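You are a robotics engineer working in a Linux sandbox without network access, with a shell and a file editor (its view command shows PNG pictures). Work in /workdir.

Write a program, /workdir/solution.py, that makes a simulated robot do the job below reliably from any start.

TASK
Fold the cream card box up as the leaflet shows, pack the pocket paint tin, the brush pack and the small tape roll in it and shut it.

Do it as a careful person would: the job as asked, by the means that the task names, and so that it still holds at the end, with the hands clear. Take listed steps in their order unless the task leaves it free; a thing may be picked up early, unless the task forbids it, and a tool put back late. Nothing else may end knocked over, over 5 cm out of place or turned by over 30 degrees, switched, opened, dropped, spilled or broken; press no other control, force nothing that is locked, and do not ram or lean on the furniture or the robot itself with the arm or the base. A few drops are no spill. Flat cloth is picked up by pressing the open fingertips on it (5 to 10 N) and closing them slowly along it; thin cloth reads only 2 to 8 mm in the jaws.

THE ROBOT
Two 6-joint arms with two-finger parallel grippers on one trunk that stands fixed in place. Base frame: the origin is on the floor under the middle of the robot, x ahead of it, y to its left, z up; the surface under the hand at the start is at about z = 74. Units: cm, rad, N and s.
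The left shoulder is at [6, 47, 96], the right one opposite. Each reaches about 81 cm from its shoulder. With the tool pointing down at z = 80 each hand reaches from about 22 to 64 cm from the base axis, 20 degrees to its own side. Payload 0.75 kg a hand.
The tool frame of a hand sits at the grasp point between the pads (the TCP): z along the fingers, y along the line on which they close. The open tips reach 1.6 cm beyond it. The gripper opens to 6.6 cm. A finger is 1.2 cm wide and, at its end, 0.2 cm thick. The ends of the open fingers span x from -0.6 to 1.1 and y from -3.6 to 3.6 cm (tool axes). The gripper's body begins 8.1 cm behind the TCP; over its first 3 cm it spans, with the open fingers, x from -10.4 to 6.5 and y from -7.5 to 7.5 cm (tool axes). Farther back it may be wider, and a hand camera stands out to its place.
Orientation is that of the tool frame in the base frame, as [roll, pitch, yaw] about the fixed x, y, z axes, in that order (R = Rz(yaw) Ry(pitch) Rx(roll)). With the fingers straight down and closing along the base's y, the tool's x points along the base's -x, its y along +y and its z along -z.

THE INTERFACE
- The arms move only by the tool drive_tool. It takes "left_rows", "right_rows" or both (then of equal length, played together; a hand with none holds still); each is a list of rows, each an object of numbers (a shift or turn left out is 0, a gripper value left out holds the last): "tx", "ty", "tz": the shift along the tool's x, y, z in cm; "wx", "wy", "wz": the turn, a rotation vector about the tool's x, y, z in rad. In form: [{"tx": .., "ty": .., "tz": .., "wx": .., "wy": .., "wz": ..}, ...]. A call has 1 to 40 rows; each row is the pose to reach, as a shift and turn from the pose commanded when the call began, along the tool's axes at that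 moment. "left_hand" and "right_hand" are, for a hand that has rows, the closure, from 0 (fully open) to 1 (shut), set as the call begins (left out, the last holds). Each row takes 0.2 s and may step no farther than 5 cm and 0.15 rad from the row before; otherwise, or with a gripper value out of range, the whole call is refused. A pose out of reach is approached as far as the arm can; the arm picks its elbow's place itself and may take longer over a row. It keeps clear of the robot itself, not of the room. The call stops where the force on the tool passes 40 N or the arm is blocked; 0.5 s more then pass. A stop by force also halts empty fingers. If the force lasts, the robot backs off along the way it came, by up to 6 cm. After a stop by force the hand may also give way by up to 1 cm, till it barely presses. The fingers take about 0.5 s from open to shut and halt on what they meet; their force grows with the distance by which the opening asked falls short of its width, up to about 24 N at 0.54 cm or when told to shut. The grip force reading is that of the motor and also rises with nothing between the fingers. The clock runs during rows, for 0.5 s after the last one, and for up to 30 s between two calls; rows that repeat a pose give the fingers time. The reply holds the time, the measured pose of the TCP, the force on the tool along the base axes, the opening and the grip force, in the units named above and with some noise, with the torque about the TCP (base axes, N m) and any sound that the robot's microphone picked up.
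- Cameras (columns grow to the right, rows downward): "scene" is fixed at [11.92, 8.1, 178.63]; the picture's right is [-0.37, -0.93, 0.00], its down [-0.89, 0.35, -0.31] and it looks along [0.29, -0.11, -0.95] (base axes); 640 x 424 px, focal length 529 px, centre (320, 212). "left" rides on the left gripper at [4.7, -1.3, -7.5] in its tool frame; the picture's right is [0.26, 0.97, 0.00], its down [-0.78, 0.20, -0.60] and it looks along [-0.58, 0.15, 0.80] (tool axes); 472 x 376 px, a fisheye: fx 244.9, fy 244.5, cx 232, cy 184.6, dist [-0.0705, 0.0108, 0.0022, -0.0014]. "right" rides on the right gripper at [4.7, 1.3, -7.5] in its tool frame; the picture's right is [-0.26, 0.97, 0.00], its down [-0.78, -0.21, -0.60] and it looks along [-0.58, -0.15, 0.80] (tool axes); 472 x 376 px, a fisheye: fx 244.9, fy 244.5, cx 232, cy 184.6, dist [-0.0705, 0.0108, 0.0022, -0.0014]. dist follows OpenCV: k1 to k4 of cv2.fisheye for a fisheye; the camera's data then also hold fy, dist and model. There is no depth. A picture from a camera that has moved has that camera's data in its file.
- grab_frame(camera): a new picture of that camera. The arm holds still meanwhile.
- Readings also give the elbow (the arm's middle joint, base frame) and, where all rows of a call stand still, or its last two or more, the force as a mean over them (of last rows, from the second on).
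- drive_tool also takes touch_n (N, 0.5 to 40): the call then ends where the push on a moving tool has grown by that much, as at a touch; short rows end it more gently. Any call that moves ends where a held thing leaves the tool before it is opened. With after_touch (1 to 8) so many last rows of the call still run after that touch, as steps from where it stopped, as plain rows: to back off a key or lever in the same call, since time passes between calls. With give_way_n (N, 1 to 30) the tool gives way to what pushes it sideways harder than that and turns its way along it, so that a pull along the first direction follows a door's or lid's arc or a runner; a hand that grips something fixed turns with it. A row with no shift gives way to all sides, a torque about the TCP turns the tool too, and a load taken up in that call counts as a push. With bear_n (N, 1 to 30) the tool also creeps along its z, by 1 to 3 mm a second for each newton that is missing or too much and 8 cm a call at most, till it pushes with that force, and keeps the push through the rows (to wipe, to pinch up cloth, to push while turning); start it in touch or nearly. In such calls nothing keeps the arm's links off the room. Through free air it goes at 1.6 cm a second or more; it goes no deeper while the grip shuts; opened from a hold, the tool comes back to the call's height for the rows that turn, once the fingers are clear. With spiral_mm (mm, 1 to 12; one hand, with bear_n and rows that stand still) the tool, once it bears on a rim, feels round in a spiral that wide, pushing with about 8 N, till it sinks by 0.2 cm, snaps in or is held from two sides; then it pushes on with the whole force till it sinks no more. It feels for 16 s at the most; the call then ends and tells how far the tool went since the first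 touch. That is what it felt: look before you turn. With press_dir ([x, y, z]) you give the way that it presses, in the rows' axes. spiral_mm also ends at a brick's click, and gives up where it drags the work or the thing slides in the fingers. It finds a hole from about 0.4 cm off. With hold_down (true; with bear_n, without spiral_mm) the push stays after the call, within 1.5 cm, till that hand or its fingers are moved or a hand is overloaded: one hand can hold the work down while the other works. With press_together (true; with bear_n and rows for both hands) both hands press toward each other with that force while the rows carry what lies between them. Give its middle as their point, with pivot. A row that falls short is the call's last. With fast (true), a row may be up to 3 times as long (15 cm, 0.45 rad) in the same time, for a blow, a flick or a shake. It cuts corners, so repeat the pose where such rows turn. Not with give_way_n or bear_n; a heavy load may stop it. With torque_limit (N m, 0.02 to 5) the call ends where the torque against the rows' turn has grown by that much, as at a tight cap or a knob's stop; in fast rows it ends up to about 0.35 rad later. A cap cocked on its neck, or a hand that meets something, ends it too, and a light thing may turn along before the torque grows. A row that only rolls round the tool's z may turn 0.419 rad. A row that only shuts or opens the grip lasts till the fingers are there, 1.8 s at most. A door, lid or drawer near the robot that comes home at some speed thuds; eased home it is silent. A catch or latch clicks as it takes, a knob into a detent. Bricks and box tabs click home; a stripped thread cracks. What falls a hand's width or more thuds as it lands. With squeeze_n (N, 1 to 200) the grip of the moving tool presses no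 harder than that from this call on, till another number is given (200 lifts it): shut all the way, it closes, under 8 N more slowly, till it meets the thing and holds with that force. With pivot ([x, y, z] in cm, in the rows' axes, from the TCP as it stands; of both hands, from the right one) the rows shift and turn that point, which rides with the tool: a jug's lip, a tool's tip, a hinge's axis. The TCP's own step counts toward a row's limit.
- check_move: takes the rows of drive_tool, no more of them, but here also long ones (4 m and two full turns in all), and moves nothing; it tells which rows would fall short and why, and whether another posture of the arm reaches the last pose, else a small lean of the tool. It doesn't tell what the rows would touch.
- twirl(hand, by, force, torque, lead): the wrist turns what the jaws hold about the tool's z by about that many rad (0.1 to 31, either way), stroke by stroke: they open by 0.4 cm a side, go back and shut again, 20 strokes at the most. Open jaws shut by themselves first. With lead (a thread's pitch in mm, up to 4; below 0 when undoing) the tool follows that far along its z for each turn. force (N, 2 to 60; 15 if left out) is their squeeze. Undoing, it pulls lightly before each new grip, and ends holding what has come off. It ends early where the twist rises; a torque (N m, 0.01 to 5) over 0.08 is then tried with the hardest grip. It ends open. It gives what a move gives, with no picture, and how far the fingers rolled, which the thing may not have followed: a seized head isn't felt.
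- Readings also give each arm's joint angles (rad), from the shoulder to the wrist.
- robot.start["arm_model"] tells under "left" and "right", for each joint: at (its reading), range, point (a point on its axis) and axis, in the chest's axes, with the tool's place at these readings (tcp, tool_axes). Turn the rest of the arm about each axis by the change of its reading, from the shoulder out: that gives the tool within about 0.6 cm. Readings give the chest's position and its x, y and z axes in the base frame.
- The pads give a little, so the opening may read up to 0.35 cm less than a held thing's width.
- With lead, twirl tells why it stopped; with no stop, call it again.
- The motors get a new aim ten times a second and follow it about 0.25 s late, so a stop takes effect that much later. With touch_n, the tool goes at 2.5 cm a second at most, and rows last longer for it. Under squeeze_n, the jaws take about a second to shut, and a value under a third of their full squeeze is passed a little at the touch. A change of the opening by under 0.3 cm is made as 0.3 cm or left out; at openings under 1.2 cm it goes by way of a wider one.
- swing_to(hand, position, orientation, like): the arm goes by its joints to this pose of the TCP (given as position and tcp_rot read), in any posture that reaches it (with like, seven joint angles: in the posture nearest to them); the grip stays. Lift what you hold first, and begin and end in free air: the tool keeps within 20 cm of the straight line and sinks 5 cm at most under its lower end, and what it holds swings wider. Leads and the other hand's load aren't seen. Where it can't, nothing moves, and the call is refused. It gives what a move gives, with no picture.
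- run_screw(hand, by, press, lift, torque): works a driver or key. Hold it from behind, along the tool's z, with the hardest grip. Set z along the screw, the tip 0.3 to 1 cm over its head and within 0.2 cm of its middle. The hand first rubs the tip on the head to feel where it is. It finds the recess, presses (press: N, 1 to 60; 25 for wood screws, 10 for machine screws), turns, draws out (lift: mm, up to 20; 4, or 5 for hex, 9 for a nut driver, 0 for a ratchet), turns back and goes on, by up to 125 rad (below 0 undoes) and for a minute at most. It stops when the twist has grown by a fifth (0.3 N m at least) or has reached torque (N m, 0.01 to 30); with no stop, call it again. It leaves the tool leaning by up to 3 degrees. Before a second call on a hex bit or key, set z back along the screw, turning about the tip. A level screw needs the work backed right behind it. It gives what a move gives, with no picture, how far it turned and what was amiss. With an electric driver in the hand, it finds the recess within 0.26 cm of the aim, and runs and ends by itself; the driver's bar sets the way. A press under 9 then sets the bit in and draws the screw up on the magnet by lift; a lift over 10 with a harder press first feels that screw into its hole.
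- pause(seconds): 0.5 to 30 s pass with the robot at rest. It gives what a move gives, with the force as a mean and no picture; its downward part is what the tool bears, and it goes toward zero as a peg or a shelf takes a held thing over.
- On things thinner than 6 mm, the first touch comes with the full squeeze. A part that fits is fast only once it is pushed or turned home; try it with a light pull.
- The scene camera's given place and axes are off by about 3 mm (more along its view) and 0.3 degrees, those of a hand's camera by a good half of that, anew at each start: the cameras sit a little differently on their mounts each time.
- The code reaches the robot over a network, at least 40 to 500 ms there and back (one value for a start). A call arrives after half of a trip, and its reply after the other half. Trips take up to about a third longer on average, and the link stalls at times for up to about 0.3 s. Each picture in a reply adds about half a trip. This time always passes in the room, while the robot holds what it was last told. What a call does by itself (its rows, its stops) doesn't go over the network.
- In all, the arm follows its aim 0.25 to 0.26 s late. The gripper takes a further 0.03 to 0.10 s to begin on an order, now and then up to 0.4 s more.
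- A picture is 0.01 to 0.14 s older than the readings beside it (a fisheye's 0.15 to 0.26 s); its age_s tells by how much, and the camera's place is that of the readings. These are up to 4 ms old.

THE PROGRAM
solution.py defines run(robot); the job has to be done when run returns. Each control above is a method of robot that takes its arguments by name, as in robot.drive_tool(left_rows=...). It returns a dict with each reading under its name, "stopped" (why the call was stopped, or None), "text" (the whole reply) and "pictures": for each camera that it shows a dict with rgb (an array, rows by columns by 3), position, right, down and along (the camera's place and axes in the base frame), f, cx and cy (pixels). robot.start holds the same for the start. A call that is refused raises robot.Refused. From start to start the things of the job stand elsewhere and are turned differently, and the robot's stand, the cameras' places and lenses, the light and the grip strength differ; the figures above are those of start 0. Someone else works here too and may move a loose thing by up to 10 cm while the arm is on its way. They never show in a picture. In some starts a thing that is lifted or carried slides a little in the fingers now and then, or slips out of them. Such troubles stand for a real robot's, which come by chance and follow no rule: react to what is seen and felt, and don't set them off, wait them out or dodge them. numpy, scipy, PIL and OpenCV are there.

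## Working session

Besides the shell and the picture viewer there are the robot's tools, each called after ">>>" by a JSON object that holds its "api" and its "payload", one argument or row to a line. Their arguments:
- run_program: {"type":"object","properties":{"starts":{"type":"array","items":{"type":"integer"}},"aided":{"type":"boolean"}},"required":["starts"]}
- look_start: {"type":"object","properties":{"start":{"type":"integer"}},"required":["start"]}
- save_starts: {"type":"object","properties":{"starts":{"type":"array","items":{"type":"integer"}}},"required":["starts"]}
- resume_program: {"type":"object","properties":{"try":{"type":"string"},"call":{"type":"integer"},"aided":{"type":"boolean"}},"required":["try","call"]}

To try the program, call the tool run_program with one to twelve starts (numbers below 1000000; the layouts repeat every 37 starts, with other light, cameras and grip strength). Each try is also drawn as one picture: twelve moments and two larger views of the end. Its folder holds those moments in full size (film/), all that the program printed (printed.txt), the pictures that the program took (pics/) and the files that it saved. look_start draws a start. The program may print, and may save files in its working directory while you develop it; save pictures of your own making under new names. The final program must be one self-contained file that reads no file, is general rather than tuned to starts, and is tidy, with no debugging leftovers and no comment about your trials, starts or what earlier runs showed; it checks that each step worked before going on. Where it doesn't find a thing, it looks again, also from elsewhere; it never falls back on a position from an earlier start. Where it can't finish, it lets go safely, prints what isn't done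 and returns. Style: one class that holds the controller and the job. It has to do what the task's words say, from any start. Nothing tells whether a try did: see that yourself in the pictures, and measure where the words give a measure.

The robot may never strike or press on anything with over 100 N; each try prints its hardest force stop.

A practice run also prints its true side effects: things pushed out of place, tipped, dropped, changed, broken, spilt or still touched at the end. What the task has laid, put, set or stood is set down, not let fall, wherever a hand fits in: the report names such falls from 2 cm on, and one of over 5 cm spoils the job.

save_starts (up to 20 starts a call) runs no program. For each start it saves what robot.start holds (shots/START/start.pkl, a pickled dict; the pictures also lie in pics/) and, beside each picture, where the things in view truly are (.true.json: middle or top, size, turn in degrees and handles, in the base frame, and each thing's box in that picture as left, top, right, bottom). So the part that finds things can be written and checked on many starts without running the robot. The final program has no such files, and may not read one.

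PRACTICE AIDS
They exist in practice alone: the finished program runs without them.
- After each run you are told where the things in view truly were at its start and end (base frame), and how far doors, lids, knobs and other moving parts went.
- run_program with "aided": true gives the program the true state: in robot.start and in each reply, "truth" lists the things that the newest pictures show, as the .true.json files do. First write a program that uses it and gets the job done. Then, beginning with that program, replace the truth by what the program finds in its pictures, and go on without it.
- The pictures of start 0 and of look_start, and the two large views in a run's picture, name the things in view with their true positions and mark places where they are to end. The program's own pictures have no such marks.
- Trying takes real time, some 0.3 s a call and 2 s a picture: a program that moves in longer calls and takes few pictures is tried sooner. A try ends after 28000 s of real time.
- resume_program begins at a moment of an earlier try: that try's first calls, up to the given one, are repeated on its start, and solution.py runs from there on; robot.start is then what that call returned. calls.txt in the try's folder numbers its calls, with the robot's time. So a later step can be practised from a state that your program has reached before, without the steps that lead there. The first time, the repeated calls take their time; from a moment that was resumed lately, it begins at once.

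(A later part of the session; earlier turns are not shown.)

```bash
cd /workdir/dev; cat p1* p2*
```

```text
import itertools
import numpy as np, cv2
from scipy.ndimage import map_coordinates
from scipy.optimize import least_squares
from scipy.spatial.transform import Rotation

HANDS = ('left', 'right')
def vec(*a): return np.array(a, float)
U, V, W = np.eye(3)
def unit(a): return a / (np.linalg.norm(a) + 1e-12)
def turn(axis, deg):
    x, y, z = axis; k = np.array([[0, -z, y], [z, 0, -x], [-y, x, 0]]); t = np.radians(deg)
    return np.eye(3) + np.sin(t) * k + (1 - np.cos(t)) * k @ k
def log_rot(R): return Rotation.from_matrix(R).as_rotvec()
def exp_rot(w): return Rotation.from_rotvec(w).as_matrix()
def upright(y): return np.column_stack([np.cross(y, -W), y, -W])
def lean(toward, deg): return turn(np.cross(W, toward), deg)
def heading(deg): return turn(W, deg) @ U
def sind(a): return np.sin(np.radians(a))
def cosd(a): return np.cos(np.radians(a))

TIP = vec(.25, 0, 1.6)
CORNERS = np.array([[.93, -3.37, 1.5], [.93, 3.37, 1.5]])
PLAY = vec(2.2, 20.5, 7, 3.5, 5, 5) * 1e-3
STIFFNESS = vec(150, 200, 218, 45, 48, 20)
# balls (x, y, z, radius) in tool axes
FINGER = np.array([[.3, .3, .8, .55], [.3, .7, -.6, .9], [.4, 1.2, -2.4, 1.4], [.5, 1.7, -4.8, 2.0], [.5, 2.1, -7.6, 2.3]])
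BODY = np.array([[x, y, -10.5, 2.3] for x in (-1.2, 1.2) for y in (-5.4, -1.8, 1.8, 5.4)] + [[5, 1, -8, 1.7], [5, -1, -8, 1.7], [-4.5, 0, -12.5, 2.4],
                [-8, 0, -11.3, 3.1], [0, 0, -15, 3.6], [0, 0, -20, 4.]])

def mirrored(half): return half + [(-u, v) for u, v in half[::-1]]
def make_panels():
    """name: (parent, point on the hinge, outward direction, outline), all in the flat blank"""
    p = {'base': (None, None, None, mirrored([(8.65, -8.15), (8.65, 8.15)])),
         'front': ('base', (0, -8.15), -V, mirrored([(8.75, -13.06), (8.75, -8.15)])),
         'rim': ('front', (0, -13.06), -V, mirrored([(8.4, -13.76), (8.4, -13.06)])),
         'inner': ('rim', (0, -13.76), -V, mirrored([(3, -18.4), (3.2, -18.7), (6.2, -18.7), (6.4, -18.4), (8.15, -18.4), (8.3, -13.76)])),
         'back': ('base', (0, 8.15), V, mirrored([(8.75, 8.15), (8.75, 13.06)])),
         'lid': ('back', (0, 13.06), V, mirrored([(8.3, 13.06), (8.3, 28.4)])),
         'flap': ('lid', (0, 28.4), V, mirrored([(7.8, 28.4), (6.65, 32.58)]))}
    for name, s in (('near', -1), ('far', 1)):
        def side(points): return [(s * u, v) for u, v in points][::s]
        p[name] = ('base', (s * 8.65, 0), s * U, side([(8.65, -7.82), (13.6, -7.82), (13.6, 7.82), (8.65, 7.82)]))
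        p[name + ' front ear'] = (name, (s * 11, -7.82), -V, side([(8.9, -13.8), (12.4, -13.8), (13.45, -11.8), (13.45, -7.82), (8.9, -7.82)]))
        p[name + ' back ear'] = (name, (s * 11, 7.82), V, side([(8.9, 7.82), (13.45, 7.82), (13.45, 11.5), (12.4, 13.5), (8.9, 13.5)]))
        p[name + ' wing'] = ('lid', (s * 8.2, 21), s * U, side([(8.3, 13.85), (9.3, 14.2), (10.3, 15.05), (11.3, 16.4), (12.33, 18.35), (12.33, 26.3), (8.3, 27.8)]))
    return p
PANELS = make_panels()
HINGES = list(PANELS)[1:]
def lineage(name): return [name] + lineage(PANELS[name][0]) if PANELS[name][0] else []
CARRIES = np.array([[n in lineage(m) for n in HINGES] for m in PANELS])

def make_edges():
    """Points along the panels' outlines: panel number, point, tangent, outward normal, and whether the card is cut there."""
    rows = []
    for i, name in enumerate(PANELS):
        outline = np.array(PANELS[name][3]); others = [np.float32(PANELS[n][3]) for n in PANELS if n != name]
        for a, b in zip(outline, np.roll(outline, -1, 0)):
            t = unit(b - a); n = t[::-1] * [1, -1]
            if cv2.pointPolygonTest(np.float32(outline), tuple((a + b) / 2 + n * .05), False) > 0: n = -n
            for s in np.arange(.4, np.linalg.norm(b - a) - .3, .5):
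                p = a + t * s
                rows.append([i, *p, .15, *t, 0, *n, 0, all(cv2.pointPolygonTest(o, tuple(p + n * .02), False) < 0 for o in others)])
    rows = np.array(rows)
    return rows[:, 0].astype(int), rows[:, 1:4], rows[:, 4:7], rows[:, 7:10], rows[:, 10] > 0
EDGES = make_edges()

def hull_planes(outline):
    hull = cv2.convexHull(np.float32(outline))[:, 0]; t = np.roll(hull, -1, 0) - hull
    n = t[:, ::-1] * [1, -1] / np.linalg.norm(t, axis=1)[:, None]
    return n, (n * hull).sum(1)
HULLS = [hull_planes(p[3]) for p in PANELS.values()]

# what the estimate holds: joint offsets, cameras' seats, the joints' slack in one picture, the box's place, its hinges
JOINTS = {'left': slice(0, 6), 'right': slice(6, 12)}
SEAT = {'left': slice(12, 18), 'right': slice(18, 24), 'scene': slice(24, 30)}
SLACK, PLACE, FOLDS = slice(30, 36), slice(36, 39), slice(39, 39 + len(HINGES))

# the things to pack: size, and the place in the box (u, v, turn) with the spot where each is lowered
SIZES = {'brush pack': vec(10.5, 3.4, 1.6), 'paint tin': vec(9, 4.6, 1.7), 'tape roll': vec(5.1, 5.1, 1.8)}
BERTHS = {'brush pack': (0, 5, 0), 'paint tin': (-3.1, -1.8, 90), 'tape roll': (3.4, -1.6, 0)}
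def footprint(name, pose):
    """The outline on the table of a thing at pose (x, y, turn in degrees)."""
    a = np.arange(0, 360, 15)
    shape = np.column_stack([cosd(a), sind(a)] if name == 'tape roll' else [(1, -1, -1, 1), (1, 1, -1, -1)])
    return shape * SIZES[name][:2] / 2 @ turn(W, pose[2])[:2, :2].T + pose[:2]

class Packer:
    def __init__(self, robot):
        self.robot = robot
        self.last = dict(robot.start)
        self.arm = {}
        for h in HANDS:
            m = robot.start['arm_model'][h]
            used = [i for i, r in enumerate(m['range']) if r[1] > r[0]]
            axes = np.array(m['axis'])[used]
            chest = np.array(robot.start['chest position'])
            self.arm[h] = dict(used=used, at=np.array(m['at'])[used], range=np.array(m['range'])[used],
                               point=np.array(m['point'])[used] + chest, axis=axes / np.linalg.norm(axes, axis=1)[:, None],
                               tcp=np.array(m['tcp']) + chest, R=Rotation.from_matrix(np.array(m['tool_axes']).T).as_matrix())
        self.x = np.zeros(FOLDS.stop)
        self.P = np.diag(np.r_[[.02, .02, .02, .04, .04, .04] * 2, [.15, .15, .25, .004, .004, .004] * 2, .3, .3, .6, [.006] * 3, np.zeros(9 + len(HINGES))] ** 2)
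        self.mount = {}
        for h in HANDS:
            (p, R), (eye, axes) = self.read(h), self.given(robot.start['pictures'][h])
            self.mount[h] = R.T @ (eye - p), R.T @ axes
        self.aim = {h: (self.read(h)[0], upright(V)) for h in HANDS}
        self.bias, self.trims = {h: np.zeros(6) for h in HANDS}, {h: 0 for h in HANDS}
        self.goal = {h: self.tip(h) for h in HANDS}
        self.way = {h: np.zeros(6) for h in HANDS}
        self.push = {h: np.zeros(3) for h in HANDS}
        self.table = 74.
        self.blocks, self.items, self.packed, self.load, self.heard, self.astray, self.norm = [], {}, [], None, '', set(), {}

    # ---- arm model
    def fk(self, h, q):
        a = self.arm[h]; R = np.eye(3); t = np.zeros(3); points = []; axes = []
        for point, axis, dq in zip(a['point'], a['axis'], q - a['at']):
            points.append(R @ point + t); axes.append(R @ axis)
            step = turn(axis, np.degrees(dq)); t = t + R @ (point - step @ point); R = R @ step
        p = R @ a['tcp'] + t
        return p, R @ a['R'], np.vstack([np.cross(axes, p - np.array(points)).T, np.array(axes).T])

    def posture(self, h, p, R):
        """Joint angles for a TCP pose in closed form, and the reach that is left (cm)."""
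        a = self.arm[h]; shoulder, elbow, wrist = a['point'][[1, 2, 4]]
        upper, fore = np.linalg.norm(elbow - shoulder), np.linalg.norm(wrist - elbow)
        def angles(w, R):
            d = w - shoulder; r = min(np.linalg.norm(d), upper + fore - .3)
            waist = np.arctan2(d[1], d[0]); out = heading(np.degrees(waist)); across = np.cross(W, out)
            rise = np.arctan2(d[2], np.hypot(d[0], d[1])) + np.arccos(np.clip((upper**2 + r * r - fore**2) / (2 * upper * r), -1, 1))
            bend = np.arccos(np.clip((r * r - upper**2 - fore**2) / (2 * upper * fore), -1, 1))
            f = out * np.cos(rise - bend) + W * np.sin(rise - bend); pitch = unit(np.cross(f, R[:, 2]))
            return (vec(waist, -rise, bend, np.arctan2(np.cross(across, pitch) @ f, across @ pitch), np.arccos(np.clip(f @ R[:, 2], -1, 1)),
                        np.arctan2(np.cross(pitch, R[:, 1]) @ R[:, 2], pitch @ R[:, 1])), np.array([W, across, across, f, pitch, R[:, 2]]))
        w = p + R @ a['R'].T @ (wrist - a['tcp'])
        home, axes = angles(wrist, a['R'])
        return a['at'] + (angles(w, R)[0] - home) * np.sign((axes * a['axis']).sum(1)), upper + fore - np.linalg.norm(w - shoulder)

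    def ik(self, h, p, R):
        q, spare = self.posture(h, p, R)
        for _ in range(2 if spare > .5 else 0):
            p1, R1, J = self.fk(h, q)
            q = q + np.linalg.solve(J.T @ J + 1e-4 * np.eye(6), J.T @ np.r_[p - p1, log_rot(R @ R1.T)])
        return q

    def read(self, h):
        return np.array(self.last[h + '_position']), Rotation.from_euler('xyz', self.last[h + '_tcp_rot']).as_matrix()

    def joints(self, h): return self.ik(h, *self.read(h)) + self.x[JOINTS[h]]

    def tip(self, h):
        p, R, _ = self.fk(h, self.joints(h))
        return p + R @ TIP, R

    def gap(self, h): return self.last[h + '_finger_gap']

    # ---- motion
    def call(self, name, **args):
        reply = getattr(self.robot, name)(**args)
        self.last.update(reply); self.heard += reply['text'].partition('heard')[2]
        return reply

    @staticmethod
    def between(a, b, n):
        w = log_rot(a[1].T @ b[1])
        return [(a[0] + (b[0] - a[0]) * i / n, a[1] @ exp_rot(w * i / n)) for i in range(1, n + 1)]

    @staticmethod
    def steps(a, b, shift, angle):
        return int(max(np.linalg.norm(b[0] - a[0]) / shift, np.linalg.norm(log_rot(a[1].T @ b[1])) / angle) - 1e-6) + 1

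    def lead(self, h, q, way, force):
        """How far the joints' aim has to lie ahead of q for friction, weight and the force that the hand is to exert."""
        J = self.fk(h, q)[2]; stretch = np.hypot(*J[:2, 0]) / 10 - 5.2
        return way * (PLAY + vec(0, .002, 0, 0, 0, 0) * stretch) + self.bias[h] - vec(0, .005, 0, 0, 0, 0) * stretch + J[:3].T @ force / 100 / STIFFNESS

    def trim(self, h):
        """Learn the joints' standing error from a slow move that ended in free air."""
        q = self.joints(h); self.trims[h] += 1
        error = self.ik(h, *self.aim[h]) + self.x[JOINTS[h]] - q - self.lead(h, q, self.way[h], np.zeros(3))
        self.note('trim', h, np.round(error * 1e3), np.round(self.bias[h] * 1e3))
        self.bias[h] += np.clip(error / min(self.trims[h], 4), -.03 / self.trims[h] - .002, .03 / self.trims[h] + .002)

    def move(self, h, poses, step=3., swing=.12, push=None, rows=1, grip=None, ease=0, **options):
        """Lead the fingertips through poses, allowing for the joints' play and for the push wanted at the end."""
        path = [self.goal[h]]
        for pose in poses:
            if pose is not poses[-1] and self.steps(path[-1], pose, .05, .003) == 1: continue
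            path += self.between(path[-1], pose, max(rows, self.steps(path[-1], pose, step, swing)))
        for _ in range(ease): path.insert(-1, self.between(path[-2], path[-1], 2)[0])
        qs = [self.joints(h)] + [self.ik(h, p - R @ TIP, R) for p, R in path[1:]]
        force = np.zeros(3) if push is None else push
        way, mark, aims = self.way[h].copy(), qs[0].copy(), [self.aim[h]]
        for i, q in enumerate(qs):
            ahead = qs[min(i + 1, len(qs) - 1)]
            moved = np.abs(ahead - mark) > vec(1, 1, 1.5, 3, 3, 5) * 1e-3
            way[moved] = np.sign(ahead - mark)[moved]; mark[moved] = ahead[moved]
            f = self.push[h] + (force - self.push[h]) * i / (len(qs) - 1)
            aim = self.fk(h, q - self.x[JOINTS[h]] + self.lead(h, q, way, f))[:2]
            aims += self.between(aims[-1], aim, self.steps(aims[-1], aim, 4.8, .145))
        self.way[h], self.push[h], self.goal[h] = way, force, path[-1]
        if grip is not None: options[h + '_hand'] = float(np.clip(1 - grip / 6.6, 0, 1))
        for i in range(1, len(aims), 40):
            p0, R0 = self.aim[h]
            table = [dict(zip(('tx', 'ty', 'tz', 'wx', 'wy', 'wz'), map(float, np.r_[R0.T @ (p - p0), log_rot(R0.T @ R)]))) for p, R in aims[i:i + 40]]
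            self.aim[h] = aims[i:i + 40][-1]
            reply = self.call('drive_tool', **{h + '_rows': table}, **options); stopped = reply['stopped']
            if 'out of reach' in reply['text']: self.astray.add(h)
            if stopped:
                self.astray.update(HANDS)
                other = HANDS[h == 'left']; kept = self.goal[other], self.push[other]
                for k in HANDS: self.aim[k], self.goal[k], self.way[k], self.push[k] = self.read(k), self.tip(k), np.zeros(6), np.zeros(3)
                if self.load or 'held thing' not in stopped: raise InterruptedError(stopped)
                self.move(other, [kept[0]], push=kept[1])
                return self.move(h, path[min(np.argmin([self.steps(self.goal[h], pose, .01, .001) for pose in path]) + 1, len(path) - 1):], step, swing, push, **options)
            if 'out of reach' in reply['text'] and np.linalg.norm(self.read(h)[0] - self.aim[h][0]) > 5:
                self.aim[h], self.goal[h] = self.read(h), self.tip(h)
                raise InterruptedError('the arm falls short')

    def go(self, h, p, R=None, **options):
        return self.move(h, [(p, self.goal[h][1] if R is None else R)], **options)

    def shift(self, h, d, **options): return self.go(h, self.goal[h][0] + d, **options)

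    def grip(self, h, gap, rows=4, **options):
        push = self.push[h] if self.push[h].any() else None
        return self.shift(h, 0, grip=gap, rows=rows, push=push, **options)

    def travel(self, h, p, R, height=9., **options):
        """Back out along the fingers to a height over the table, swing across clear of the other hand, and go in along the fingers."""
        p0, R0 = self.goal[h]
        routes = []
        for extra, aside, early in itertools.product((0, 6, 12), (0, 9, 18), (1, .4, 2.5)):
            a, b = (self.reachable(h, x + r[:, 2] * max(self.table + height + extra - x[2], 0) / min(r[2, 2], -.6), r) for x, r in ((p0, R0), (p, R)))
            routes.append((extra + aside * .8 + 2 * (early != 1), lambda a=a, b=b, aside=aside, early=early: self.route(h, a, R0, b, R, aside, early), None))
        other = self.hand_balls(HANDS[h == 'left'])
        score, poses, _ = self.ranked(h, routes, max(self.gap(h), options.get('grip', 0)), enough=1., avoid=other, panels=self.standing())[0]
        if score > 12: self.note('travel', h, round(score))
        self.move(h, poses + [(p, R)], step=4., swing=.14, ease=3, **options)
        if np.linalg.norm(self.tip(h)[0] - p) > 1.2: self.shift(h, 0, rows=2)

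    def route(self, h, a, Ra, b, Rb, aside, early):
        qa, qb = self.ik(h, a - Ra @ TIP, Ra), self.ik(h, b - Rb @ TIP, Rb)
        n = int(max((np.linalg.norm(b - a) + 2 * aside) / 4, np.abs(qb - qa).max() / .2)) + 1
        poses = [(a, Ra)]
        for t in np.arange(1, n) / n:
            R = self.fk(h, qa + (qb - qa) * t**early)[1]
            poses.append((self.reachable(h, a + (b - a) * t + self.toward(h, b) * aside * np.sin(np.pi * t), R), R))
        return poses + [(b, Rb)]

    def park(self, h):
        """Out of the other hand's way, on the hand's own side."""
        s = 1 if h == 'left' else -1
        p = vec(30, np.clip(self.O[1] + 4 + s * 29, -40, 46), self.table + 17)
        if h in self.astray: self.gauge(h)
        if np.linalg.norm(p - self.goal[h][0]) > 3: self.travel(h, p, upright(heading(90 - s * 58)))
        if self.gap(h) < 6: self.grip(h, 6.6, rows=2, squeeze_n=200)

    def gauge(self, h):
        """A stop shifts the commanded pose; the same approach to the same pose as before the first stop tells by how much."""
        s = 1 if h == 'left' else -1
        p, R = vec(30, 4 + s * 30, self.table + 20), upright(heading(90 - s * 58))
        start, turned, _ = self.fk(h, self.ik(h, p - R @ TIP, R) - .07)
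        self.travel(h, start + turned @ TIP, turned)
        self.go(h, p, R, rows=5, ease=2); self.wait(.5)
        (p, R), (aim, axes) = self.read(h), self.aim[h]
        change = np.r_[p - aim, log_rot(R @ axes.T)]; change -= self.norm.setdefault(h, change.copy())
        self.note('gauge', h, change * [1, 1, 1, 57, 57, 57])
        self.aim[h] = aim + change[:3], exp_rot(change[3:]) @ axes
        self.astray.discard(h)

    def reachable(self, h, p, R):
        short = 2.3 - self.posture(h, p - R @ TIP, R)[1]
        return p + max(short, 0) * unit((self.arm[h]['point'][1] - p + 21 * R[:, 2]) * vec(1, 1, 0))

    # ---- room
    def balls(self, p, R, gap):
        b = np.vstack([FINGER + [0, gap / 2, 0, 0], (FINGER + [0, gap / 2, 0, 0]) * [1, -1, 1, 1], BODY])
        return np.column_stack([p + (b[:, :3] - TIP) @ R.T, b[:, 3]])

    def arm_balls(self, h):
        p, R = self.goal[h]; shoulder = self.arm[h]['point'][1]; wrist, elbow = p - 21 * R[:, 2], np.array(self.last[h + '_elbow'])
        return np.column_stack([np.vstack([np.linspace(wrist, elbow, 9), np.linspace(elbow, shoulder, 7)]), np.full(16, 5.)])

    def hand_balls(self, h): return self.balls(*self.goal[h], self.gap(h))

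    def margin(self, h, poses, gap, avoid=None, panels=(), items=()):
        """The least room (cm) that the poses leave: to the end of reach, joint stops, furniture, panels and the balls avoid."""
        least = 9.
        low, high = self.arm[h]['range'].T
        before = None
        for p, R, *_ in poses:
            q, spare = self.posture(h, p - R @ TIP, R)
            least = min(least, spare - 1.2, 10 * (min((q - low).min(), (high - q).min(), q[4] - .25) - .05))
            if before is not None and np.abs(q - before).max() > 2.5: return -9.
            before = q
        if least < -3: return least
        b = np.stack([self.balls(*(*pose, gap)[:3]) for pose in poses])
        least = min(least, (b[:, 10:, 2] - b[:, 10:, 3]).min() - self.table, (b[:, [4, 9], 2] - 2.3).min() - self.table + 1)
        b = b.reshape(-1, 4)
        for centre, axes, half in self.blocks + [self.panel_block(n) for n in panels] + [self.item_block(n) for n in items]:
            d = np.abs((b[:, :3] - centre) @ axes) - half
            least = min(least, (np.linalg.norm(np.maximum(d, 0), axis=1) + np.minimum(d.max(1), 0) - b[:, 3]).min() + (.5 if half[2] < .2 else 0))
        if avoid is not None:
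            least = min(least, (np.linalg.norm(b[:, None, :3] - avoid[:, :3], axis=2) - b[:, None, 3] - avoid[:, 3]).min())
        return least

    def ranked(self, h, options, gap, keep=1, enough=1.5, **room):
        """options are (cost, poses, tag); gives the best as (cost with a penalty for lack of room, poses, tag)."""
        best = []
        for cost, poses, tag in sorted(options, key=lambda o: o[0]):
            if len(best) == keep and cost > best[-1][0]: break
            if callable(poses): poses = poses()
            m = self.margin(h, poses, gap, **room)
            best = sorted(best + [(cost + 15 * max(0, enough - m) + 60 * max(0, -m), poses, tag)], key=lambda o: o[0])[:keep]
        return best

    def toward(self, h, p): return unit((self.arm[h]['point'][1] - p) * vec(1, 1, 0))

    def attitudes(self, h, p, leans=(0, 12, 24, 34, 44)):
        """(cost, R) of the ways a shut hand may stand over a point."""
        home = self.toward(h, p)
        for deg in leans:
            for side in (0, 30, -30, 60, -60, 90, -90) if deg else (0,):
                for roll in (0, 45, -45, 90, -90, 135, -135):
                    yield deg * .6 + abs(side) * .06 + abs(roll) * .05, lean(turn(W, side) @ home, deg) @ upright(turn(W, roll - 90) @ home)

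    def standing(self, *but): return [n for n in PANELS if n not in but and self.panel_block(n)[0][2] > self.table + .6]

    def team(self, work, gap, spots, panels=None, clear=()):
        """work: {hand: options}; spots(tag): (cost, u, v) where the other hand may hold the card down. Gives both hands' parts."""
        best = None
        panels = self.standing() if panels is None else panels
        options = sorted([(*o, h) for h in work for o in self.ranked(h, work[h], gap, keep=6, panels=clear)], key=lambda o: o[0])
        for cost, poses, tag, h in options:
            if best and cost + 10 > best[0]: break
            other = HANDS[h == 'left']
            holds = [(c + extra, [(self.at(u, v, .3), R)], (u, v)) for extra, u, v in spots(tag) for c, R in self.attitudes(other, self.at(u, v))]
            c, hold, spot = self.ranked(other, holds, 0, avoid=np.vstack([self.balls(*(*pose, gap)[:3]) for pose in poses]), panels=panels)[0]
            if not best or cost + c < best[0]: best = cost + c, h, tag, other, hold[0], cost, spot
        self.note('team', best[1], round(best[5]), round(best[0] - best[5]), best[6], 'lean', np.round(self.B.T @ -best[4][1][:, 2], 2))
        return best[1:5]

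    def press(self, h, p, force):
        """Lower the shut fingers from just above p until they push on it."""
        R = self.goal[h][1]; p = p + W * (.5 * abs(R[2, 0]) + .2 * abs(R[2, 1]))
        self.go(h, p + W * 2, grip=0, squeeze_n=200, rows=3)
        self.go(h, p + W * .8, step=.6)
        self.go(h, p, step=.3, push=-3 * W)
        self.shift(h, 0, push=-force * W, rows=3)
        if self.tip(h)[0][2] > p[2] + 1: raise InterruptedError('the hand has met something else')

    def hold(self, h, p, R, force=20):
        """Hold the card down at p, after a look to see that it still lies there."""
        spot = self.B.T @ (p - self.O)
        self.travel(h, p - R[:, 2] * 7.5, R, grip=4)
        self.look(h)
        self.grip(h, 0, rows=1, squeeze_n=200)
        self.press(h, self.at(*spot), force)

    def settle(self, h, d, **options):
        """A slow move through free air that ends at rest."""
        self.shift(h, d, step=.4, ease=2, **options); self.trim(h)

    def let_go(self, h):
        self.shift(h, 1. * W, step=.3)

    def note(self, *a): pass
```

```bash
cd /workdir/dev; cat p3.py
```

```text
    # ---- box model
    @property
    def O(self): return vec(*self.x[PLACE][:2], self.table)

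    @property
    def B(self): return turn(W, np.degrees(self.x[PLACE][2]))

    @property
    def angle(self): return dict(zip(HINGES, np.degrees(self.x[FOLDS])))

    def at(self, u, v, w=0.): return self.O + self.B @ vec(u, v, w)

    def doubt(self, where, spread):
        """Forget how part of the estimate hangs together with the rest."""
        index = np.arange(len(self.x))[where]
        self.P[index, :] = 0; self.P[:, index] = 0; self.P[index, index] = np.square(spread)

    def placed(self, name, angles=None):
        """Rotation and shift that carry a panel from the flat blank to its place in the box frame."""
        parent, hinge, out, _ = PANELS[name]
        if parent is None: return np.eye(3), np.zeros(3)
        angles = angles or self.angle
        R, t = self.placed(parent, angles); own = turn(np.cross(out, W), angles[name]); pivot = vec(*hinge, .15)
        return R @ own, t + R @ (pivot - own @ pivot)

    def panel_block(self, name):
        R, t = self.placed(name); outline = np.array(PANELS[name][3]); lo, hi = outline.min(0), outline.max(0)
        return self.at(*(R @ vec(*(lo + hi) / 2, .15) + t)), self.B @ R, vec(*(hi - lo) / 2, .15)

    def frames(self, angles=None):
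        """Every panel's rotation and shift from the flat blank to the base frame."""
        angles, O, B = angles or self.angle, self.O, self.B
        own = [self.placed(n, angles) for n in PANELS]
        return np.array([B @ R for R, _ in own]), np.array([O + B @ t for _, t in own])

    # ---- seeing
    @staticmethod
    def given(picture):
        u, _, v = np.linalg.svd(np.column_stack([picture['right'], picture['down'], picture['along']]))
        return np.array(picture['position'], float), u @ v

    def view(self, name, picture=None):
        picture = picture or self.call('grab_frame', camera=name)['pictures'][name]
        rgb = np.float32(picture['rgb']) + 4
        view = dict(picture, name=name, pose=self.given(picture), shade=cv2.GaussianBlur(np.log(rgb.mean(2)), (0, 0), .7),
                    warmth=cv2.GaussianBlur(np.log(rgb[..., 0] / rgb[..., 2]), (0, 0), 1.), red=cv2.GaussianBlur(np.log(rgb[..., 0] / rgb[..., 1]), (0, 0), 1.))
        view['black'] = np.percentile(view['shade'], 96) - 1.2
        view['robot'] = np.vstack([self.hand_balls(h)[:10] * [1, 1, 1, 1.15] if h == name else np.vstack([self.hand_balls(h), self.arm_balls(h)]) for h in HANDS])
        if name in HANDS:
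            R = view['pose'][1] @ self.mount[name][1].T
            view['q'] = self.ik(name, view['pose'][0] - R @ self.mount[name][0], R)
        return view

    def eye(self, view):
        """Where the camera truly stood, by the present estimate."""
        name, (p, R) = view['name'], view['pose']
        if name in HANDS:
            (p0, R0, _), (p1, R1, _) = self.fk(name, view['q']), self.fk(name, view['q'] + self.x[JOINTS[name]] + self.x[SLACK])
            p, R = p1 + R1 @ R0.T @ (p - p0), R1 @ R0.T @ R
        seat = self.x[SEAT[name]]
        return p + R @ seat[:3], R @ exp_rot(seat[3:])

    @staticmethod
    def project(view, eye, points):
        d = (points - eye[0]) @ eye[1]
        if view.get('model') == 'fisheye':
            r = np.hypot(d[..., 0], d[..., 1]) + 1e-9; a = np.minimum(np.arctan2(r, d[..., 2]), 1.5)
            scale = a * np.polyval([*view['dist'][::-1], 1], a * a) / r
        else:
            scale = 1 / np.maximum(d[..., 2], 1e-3)
        return d[..., :2] * scale[..., None] * [view['f'], view.get('fy', view['f'])] + [view['cx'], view['cy']]

    @staticmethod
    def sample(image, pixels): return map_coordinates(image, [pixels[..., 1], pixels[..., 0]], order=1, mode='nearest')

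    @staticmethod
    def first_hit(frames, origin, points):
        """How far along the rays to points (1 is at the point) the card is first met."""
        nearest = np.full(len(points), np.inf)
        for R, t, (normals, limits) in zip(*frames, HULLS):
            o = R.T @ (origin - t); d = (points - origin) @ R
            s = (.15 - o[2]) / (d[:, 2] + 1e-9)
            hit = (s > 0) & ((o[:2] + d[:, :2] * s[:, None]) @ normals.T < limits).all(1)
            nearest[hit] = np.minimum(nearest, s)[hit]
        return nearest

    def in_sight(self, view, X):
        """Which of the points X lie within the picture and not behind the robot."""
        eye = self.eye(view); ray = X - eye[0]; depth = np.linalg.norm(ray, axis=1); half = np.array(view['shade'].shape[::-1]) / 2
        centre = view['robot'][:, :3] - eye[0]; along = ray @ centre.T / depth[:, None]; s = np.clip(along, 0, depth[:, None])
        return ((np.abs(self.project(view, eye, X) - half) < half - 6).all(1) & (ray @ eye[1][:, 2] > .55 * depth)
                & (s * s - 2 * s * along + (centre**2).sum(1) > view['robot'][:, 3]**2).all(1))

    def outline(self, view, angles=None, only=None):
        """The card's edges that the view should show: panel, point in the blank, pixel, normal in the picture, and whether it stands clear of other card."""
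        eye, frames = self.eye(view), self.frames(angles)
        panel, point, tangent, normal, cut = EDGES if only is None else (e[only[EDGES[0]]] for e in EDGES)
        R = frames[0][panel]; X = np.einsum('nij,nj->ni', R, point) + frames[1][panel]
        ray = X - eye[0]; depth = np.linalg.norm(ray, axis=1)
        across = np.cross(ray, np.einsum('nij,nj->ni', R, tangent)); across /= np.linalg.norm(across, axis=1)[:, None]
        facing = np.einsum('nij,nj,ni->n', R, normal, across); across *= np.where(facing < 0, -1, 1)[:, None]
        face = .15 * np.sign((R[:, :, 2] * across).sum(1))
        X, point = X + R[:, :, 2] * face[:, None], point + np.outer(face, W)
        pixel = self.project(view, eye, X); along = self.project(view, eye, X + .05 * np.einsum('nij,nj->ni', R, tangent)) - pixel
        n = along[:, ::-1] * [1, -1] / (np.linalg.norm(along, axis=1)[:, None] + 1e-9)
        n *= np.sign(((self.project(view, eye, X + .05 * across) - pixel) * n).sum(1))[:, None]
        beside = self.first_hit(frames, eye[0], X + across * (.25 + depth[:, None] * .008))
        clear = np.isinf(beside) & np.isinf(self.first_hit(frames, eye[0], X + across * .06))
        seen = (self.first_hit(frames, eye[0], X - across * .2) > 1 - 1 / depth) & (clear | cut & (beside > 1 + .8 / depth))
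        seen &= self.in_sight(view, X) & (np.linalg.norm(along, axis=1) > .02 * view['f'] / depth)
        seen &= np.minimum(self.sample(view['shade'], pixel - 4 * n), self.sample(view['shade'], pixel + 4 * n)) > view['black']
        return panel[seen], point[seen], pixel[seen], n[seen], clear[seen]

    def contrast(self, view, pixel, n, clear, reach):
        """The strength of a card's edge at half-pixel steps along the normals."""
        at = pixel[:, None] + np.arange(-reach - 3, reach + 3.1, .5)[None, :, None] * n[:, None]
        shade, warmth = self.sample(view['shade'], at), self.sample(view['warmth'], at)
        step, tint = shade[:, 4:-8] - shade[:, 8:-4], warmth[:, 4:-8] - warmth[:, 8:-4]
        lighter, warmer = shade[:, :-12] - shade[:, 12:], warmth[:, :-12] - warmth[:, 12:]
        against_table = np.hypot(step, 2 * tint) * ((warmer > .08) | (warmer > -.03) & (lighter > .2)) * (lighter < 1.05)
        return np.where(clear[:, None], against_table, np.abs(step) * (np.abs(lighter) < .8))

    def slopes(self, view, panel, point, n):
        """Where points of the card lie along the normals n in the picture, and how that changes with the estimate."""
        eye, (Rs, ts), name = self.eye(view), self.frames(), view['name']
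        X = np.einsum('nij,nj->ni', Rs[panel], point) + ts[panel]
        at = (self.project(view, eye, X) * n).sum(1)
        g = np.column_stack([(self.project(view, eye, X + d * 1e-3) * n).sum(1) - at for d in np.eye(3)]) * 1e3
        def spin(centre): return np.cross(X - centre, g)
        J = np.zeros((len(X), len(self.x)))
        J[:, SEAT[name]] = -np.hstack([g @ eye[1], spin(eye[0]) @ eye[1]])
        if name in HANDS:
            tcp, _, arm = self.fk(name, view['q'] + self.x[JOINTS[name]])
            J[:, JOINTS[name]] = J[:, SLACK] = -np.hstack([g, spin(tcp)]) @ arm
        J[:, PLACE] = np.column_stack([g[:, :2], spin(self.O)[:, 2]])
        for i, (_, hinge, out, _) in enumerate(list(PANELS.values())[1:]):
            J[:, FOLDS.start + i] = spin(Rs[i + 1] @ vec(*hinge, .15) + ts[i + 1]) @ (Rs[i + 1] @ np.cross(out, W)) * CARRIES[panel, i]
        return at, J, np.linalg.norm(g, axis=1)

    def correct(self, prior, J, error, weight):
        """One step of the estimate toward what was measured; gives the covariance after it."""
        H = J.T @ (J * weight[:, None])
        after = np.linalg.solve(np.eye(len(prior)) + self.P @ H, self.P)
        self.x = prior + after @ (J.T @ (weight * error) + H @ (self.x - prior))
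        return (after + after.T) / 2

    def align(self, view, prior, reaches):
        """Draw the model's edges onto the picture's; gives the covariance, how many points agree and how many should be seen."""
        after, agree, pixel = self.P, 0, ()
        for reach in reaches:
            panel, point, pixel, n, clear = self.outline(view)
            if len(pixel) < 8: return self.P, 0, len(pixel)
            strength = self.contrast(view, pixel, n, clear, reach)
            best = np.clip((strength * (1 - .5 * np.linspace(-1, 1, strength.shape[1])**2)).argmax(1), 1, strength.shape[1] - 2)
            a, b, c = (strength[np.arange(len(best)), best + k] for k in (-1, 0, 1))
            found = (b > np.where(clear, .12, .07)) & (b >= a) & (b >= c)
            target = (pixel * n).sum(1) - reach + (best + np.clip((a - c) / (2 * a - 4 * b + 2 * c - 1e-6), -.5, .5)) / 2
            for _ in range(2):
                at, J, scale = self.slopes(view, panel, point, n)
                noise = np.hypot(.7, .06 * scale) * np.where(clear, 1, 2.5)
                after = self.correct(prior, J, target - at, found / noise**2 / (1 + ((target - at) / (.3 * reach))**2)**2)
            agree = (found & (np.abs(target - at) < 1.2) & clear).sum()
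        return after, agree, clear.sum()

    def observe(self, view, tries=1):
        """Update the estimate from a picture; false, and no change, if the picture does not bear the model out."""
        self.doubt(SLACK, vec(1.5, 2, 2.5, 4, 5, 4) * 1e-3)
        prior, results = self.x.copy(), []
        panel, point, _, n, _ = self.outline(view)
        if len(panel) < 8: return False
        J = self.slopes(view, panel, point, n)[1]
        spread = np.sqrt(np.percentile(((J @ self.P) * J).sum(1), 80))
        reaches = [r for r in (26, 18, 12, 8, 5) if r < 3.5 * spread + 2] + [3, 3]
        sizes, modes = np.linalg.eigh(self.P @ J.T @ J @ self.P)
        kicks = [self.P @ J.T @ J @ m for m in modes.T[::-1][:3]]
        kicks = [k * 1.2 * spread / np.sqrt(np.mean((J @ k)**2) + 1e-12) * s for k in kicks for s in (1, -1)]
        for kick in ([0] + kicks)[:tries]:
            self.x = prior + kick
            after, agree, expected = self.align(view, prior, reaches)
            results.append((agree - .3 * expected, agree, expected, self.x, after))
            if agree > .8 * expected and agree > 40: break
        _, agree, expected, x, after = max(results, key=lambda r: r[0])
        good = agree > max(.55 * expected, 20)
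        self.note('see', view['name'], agree, expected, len(results), 'spread %.1f' % spread, '' if good else 'REJECTED')
        self.x, self.P = (x, after) if good else (prior, self.P)
        self.x[SLACK] = 0
        return good

    def plan(self, view, image, height, grid):
        """The picture as a map of the level plane at a height over the table."""
        pixels = np.float32(self.project(view, self.eye(view), np.dstack([*grid, np.full_like(grid[0], self.table + height)])))
        return cv2.remap(image, pixels, None, cv2.INTER_LINEAR, borderMode=cv2.BORDER_REPLICATE)

    def search(self, view, yaws):
        """Find the box anywhere on the table by its outline."""
        cell, half = .4, 90
        grid = np.meshgrid(np.arange(-20, 110, cell), np.arange(-70, 90, cell))
        shade, warmth = (self.plan(view, view[k], .2, grid) for k in ('shade', 'warmth'))
        floor = np.percentile(shade[100:280, 110:220], 90) - 1.
        gx, gy = (cv2.Sobel(np.maximum(shade, floor) + 2 * warmth, cv2.CV_32F, *d) / 8 for d in ((1, 0), (0, 1)))
        size = np.hypot(gx, gy) + .06; gx, gy = (cv2.GaussianBlur(g / size, (0, 0), 1.) for g in (gx, gy))
        eye, best = self.eye(view)[0], (-np.inf,)
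        for yaw in yaws:
            self.x[PLACE][2] = np.radians(yaw); shape = np.zeros((2 * half + 1,) * 2, np.uint8)
            for R, t, panel in zip(*self.frames(), PANELS.values()):
                X = np.column_stack([panel[3], np.full(len(panel[3]), .15)]) @ R.T + t
                X = eye + (X - eye) * ((self.table + .2 - eye[2]) / (X[:, 2:] - eye[2]))
                cv2.fillPoly(shape, [np.int32(((X - self.O)[:, :2] / cell + half) * 16)], 255, cv2.LINE_AA, 4)
            score = sum(cv2.filter2D(g, -1, cv2.Sobel(np.float32(shape), cv2.CV_32F, *d)) for g, d in ((gx, (1, 0)), (gy, (0, 1))))
            i = np.unravel_index(score.argmax(), score.shape)
            if score[i] > best[0]: best = score[i], grid[0][i], grid[1][i], np.radians(yaw)
        self.x[PLACE] = best[1:]; self.doubt(PLACE, (.6, .6, .03))
        return self.observe(view, 7)

    def finger_corner(self, view, pixel):
        x, y = np.round(pixel).astype(int) - 16
        patch = cv2.resize(np.float32(view['rgb'][y:y + 32, x:x + 32]).mean(2), None, fx=4, fy=4, interpolation=cv2.INTER_CUBIC)
        dark, light = np.percentile(patch[-12:], 15), np.percentile(patch[:12], 10)
        labels = cv2.connectedComponents(np.uint8(patch < dark + min(light - dark, 90) / 2))[1]
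        rows, columns = np.nonzero(labels == np.bincount(labels[-1], minlength=2)[1:].argmax() + 1)
        if light < dark + 30 or not len(rows) or rows.min() < 4: return vec(np.nan, np.nan)
        return (vec(columns[rows <= rows.min() + 1].mean(), rows.min()) + .5) / 4 - .5 + [x, y]

    def seat_camera(self, h, views):
        """Tell how the camera sits on the hand from where it shows the open fingers' corners."""
        p, R = self.mount[h]
        def pixels(seat): return self.project(views[0], (p + R @ seat[:3], R @ exp_rot(seat[3:])), CORNERS)
        seen = np.array([np.ravel([self.finger_corner(v, c) for c in pixels(np.zeros(6))]) for v in views])
        if (np.isfinite(seen).sum(0) < 2).any(): return
        seat, J = self.x[SEAT[h]], np.zeros((4, len(self.x)))
        J[:, SEAT[h]] = np.column_stack([(pixels(seat + d) - pixels(seat)).ravel() * 1e4 for d in np.eye(6) * 1e-4])
        self.P = self.correct(self.x.copy(), J, np.nanmedian(seen, 0) - pixels(seat).ravel(), np.full(4, 1.5))

    def calibrate(self, h):
        """Look at the flat blank from several postures, which tells how far the arm's joints are off their readings."""
        views, agreed = [self.view(h, self.robot.start['pictures'][h])], 0
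        for u, v, w, roll, tilt, way in ((0, 0, 15, 0, 0, 0), (-7, 8, 10, -80, 20, 80), (-7, -9, 9, 0, 25, 0), (7, -6, 9, 90, 25, -50), (7, 9, 8, 0, 30, 40),
                                         (0, 6, 7, -80, 5, 0), (-6, 0, 8, 100, 20, -90), (0, 16, 12, 45, 10, 0), (-5, -5, 13, -45, 20, 40), (3, 0, 12, 0, 25, 0)):
            p = self.at(u, v, w); home = self.toward(h, p)
            wanted = lean(turn(W, way) @ home, tilt) @ upright(turn(W, roll - 90) @ home)
            options = [(np.degrees(np.linalg.norm(log_rot(wanted.T @ R))) + d * 3, [(p + home * d, R), (p + home * d - 1.2 * W, R)], None)
                       for _, R in self.attitudes(h, p) for d in (0, 5, 10, 15)]
            self.travel(h, *self.ranked(h, options, 6.6, avoid=self.hand_balls(HANDS[h == 'left']))[0][1][0], grip=6.6)
            self.settle(h, -1.2 * W); self.wait(.5)
            views.append(self.view(h)); agreed += self.observe(views[-1], 7)
            if agreed == 7: break
        self.seat_camera(h, views)
        self.goal[h] = self.tip(h)
        self.gauge(h); self.park(h)
        return agreed >= 4

    def table_map(self, view, xs, ys):
        """The colours (shade, warmth, redness) on a grid over the table, and where the view shows neither robot nor box."""
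        X = np.dstack([*np.meshgrid(xs, ys, indexing='ij'), np.full((len(xs), len(ys)), self.table)]).reshape(-1, 3)
        pixel = self.project(view, self.eye(view), X)
        free = self.in_sight(view, X) & np.isinf(self.first_hit(self.frames(), self.eye(view)[0], X))
        return np.column_stack([self.sample(view[k], pixel) for k in ('shade', 'warmth', 'red')]).reshape(len(xs), -1, 3), free.reshape(len(xs), -1)

    def bare(self, view):
        """The bare table's colour in a view."""
        colour, free = self.table_map(view, np.arange(self.near + 1, self.far - 1), np.arange(self.right + 1, self.right + 55))
        return np.median(colour[free], 0) if free.sum() > 20 else np.full(3, np.nan)

    def measure_table(self, views):
        """Find the table's near and right edges and the foot of the leaflet."""
        xs, ys = np.arange(6, 90, .4), np.arange(-60, 50, .4)
        votes = 0
        for view in views:
            colour, free = self.table_map(view, xs, ys); shade, warmth, _ = np.moveaxis(colour - self.bare(view), 2, 0)
            votes = votes + free * np.isfinite(shade) * np.where((np.abs(warmth) < .11) & (shade > -.65) & (shade < .27), 1., -1.)
        def rise(profile, places, low, high):
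            step = np.convolve(profile, np.r_[np.linspace(.5, 1, 9), 0, -np.linspace(1, .5, 9)], 'same')
            return places[np.where((places > low) & (places < high), step, -np.inf).argmax()]
        def rows(low, high): return votes[:, (ys > low) & (ys < high)].sum(1)
        def columns(low, high): return votes[(xs > low) & (xs < high)].sum(0)
        self.near = rise(rows(self.O[1] - 28, self.O[1] + 5), xs, 14, self.O[0] - 5)
        self.right = rise(columns(self.near + 2, self.near + 32), ys, -52, self.O[1] - 18)
        self.far = rise(-rows(self.right + 20, self.right + 50), xs, self.near + 28, self.near + 55)
        end = rise(-columns(self.far + 1, self.far + 6), ys, self.right + 3, self.right + 30)
        tilt = lean(U, 15)
        self.blocks = [(vec(self.far, end + 25, self.table) + tilt @ vec(4, 0, 16), tilt, vec(4, 25, 18)), (vec(0, 0, self.table), np.eye(3), vec(17.7, 70, 11.3))]
        self.note('table', np.round([self.near, self.right, self.far, end], 1))

    def item_block(self, name):
        x, y, yaw = self.items[name]
        return vec(x, y, self.table + SIZES[name][2] / 2), turn(W, yaw), SIZES[name] / 2

    def spot(self, view, name):
        """A thing's pose (x, y, turn), found by its colour and fitted to its silhouette; None if the view doesn't show it well."""
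        size, cell, eye = SIZES[name], .12, self.eye(view)[0]
        xs, ys = np.arange(self.near - 4, self.far + 20, cell), np.arange(self.right - 4, self.right + 66, cell)
        warmth, red = (self.plan(view, view[k], size[2], np.meshgrid(xs, ys)) - b for k, b in zip(('warmth', 'red'), self.bare(view)[1:]))
        mask = {'paint tin': warmth < -.24, 'brush pack': (red > .42) & (warmth < 1.75 * red), 'tape roll': (warmth - red > .34) & (red < .45 * (warmth - red))}[name]
        mask = cv2.morphologyEx(cv2.morphologyEx(np.uint8(mask), cv2.MORPH_OPEN, np.ones((2, 2))), cv2.MORPH_CLOSE, np.ones((9, 9)))
        ways = np.array([heading(a)[:2] for a in range(0, 360, 10)]).T
        best = .2, None
        for contour in cv2.findContours(mask, cv2.RETR_EXTERNAL, cv2.CHAIN_APPROX_NONE)[0]:
            hull = cv2.convexHull(contour)
            if not .5 < cv2.contourArea(hull) * cell**2 / (size[0] * size[1]) < 2.2: continue
            points = hull[:, 0] * cell + [xs[0], ys[0]]; reach = (points @ ways).max(0)
            rim = np.column_stack([points[(points @ ways).argmax(0)] + .3 * ways.T, np.full(36, self.table + size[2])])
            shown = self.in_sight(view, rim) & (self.first_hit(self.frames(), eye, rim) > 1)
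            if shown.sum() < 27: continue
            shrink = (eye[2] - self.table - size[2]) / (eye[2] - self.table)
            def misfit(a):
                top = footprint(name, a)
                return ((np.vstack([top, eye[:2] + (top - eye[:2]) * shrink]) @ ways).max(0) + a[3] - reach)[shown]
            fit = min((least_squares(misfit, [*points.mean(0), yaw, 0], x_scale=[1, 1, 20, 1]) for yaw in (0, 60, 120)), key=lambda f: f.cost)
            error = np.hypot(fit.fun.std(), fit.x[3] * .4)
            self.note('fit', name, view['name'], np.round(fit.x, 2), round(fit.fun.std(), 2), shown.sum()) if error > .2 else 0
            if error < best[0] and fit.x[0] > self.near - 2 and fit.x[1] > self.right - 2: best = error, fit.x[:3] * [1, 1, name != 'tape roll']
        return best[1]
```

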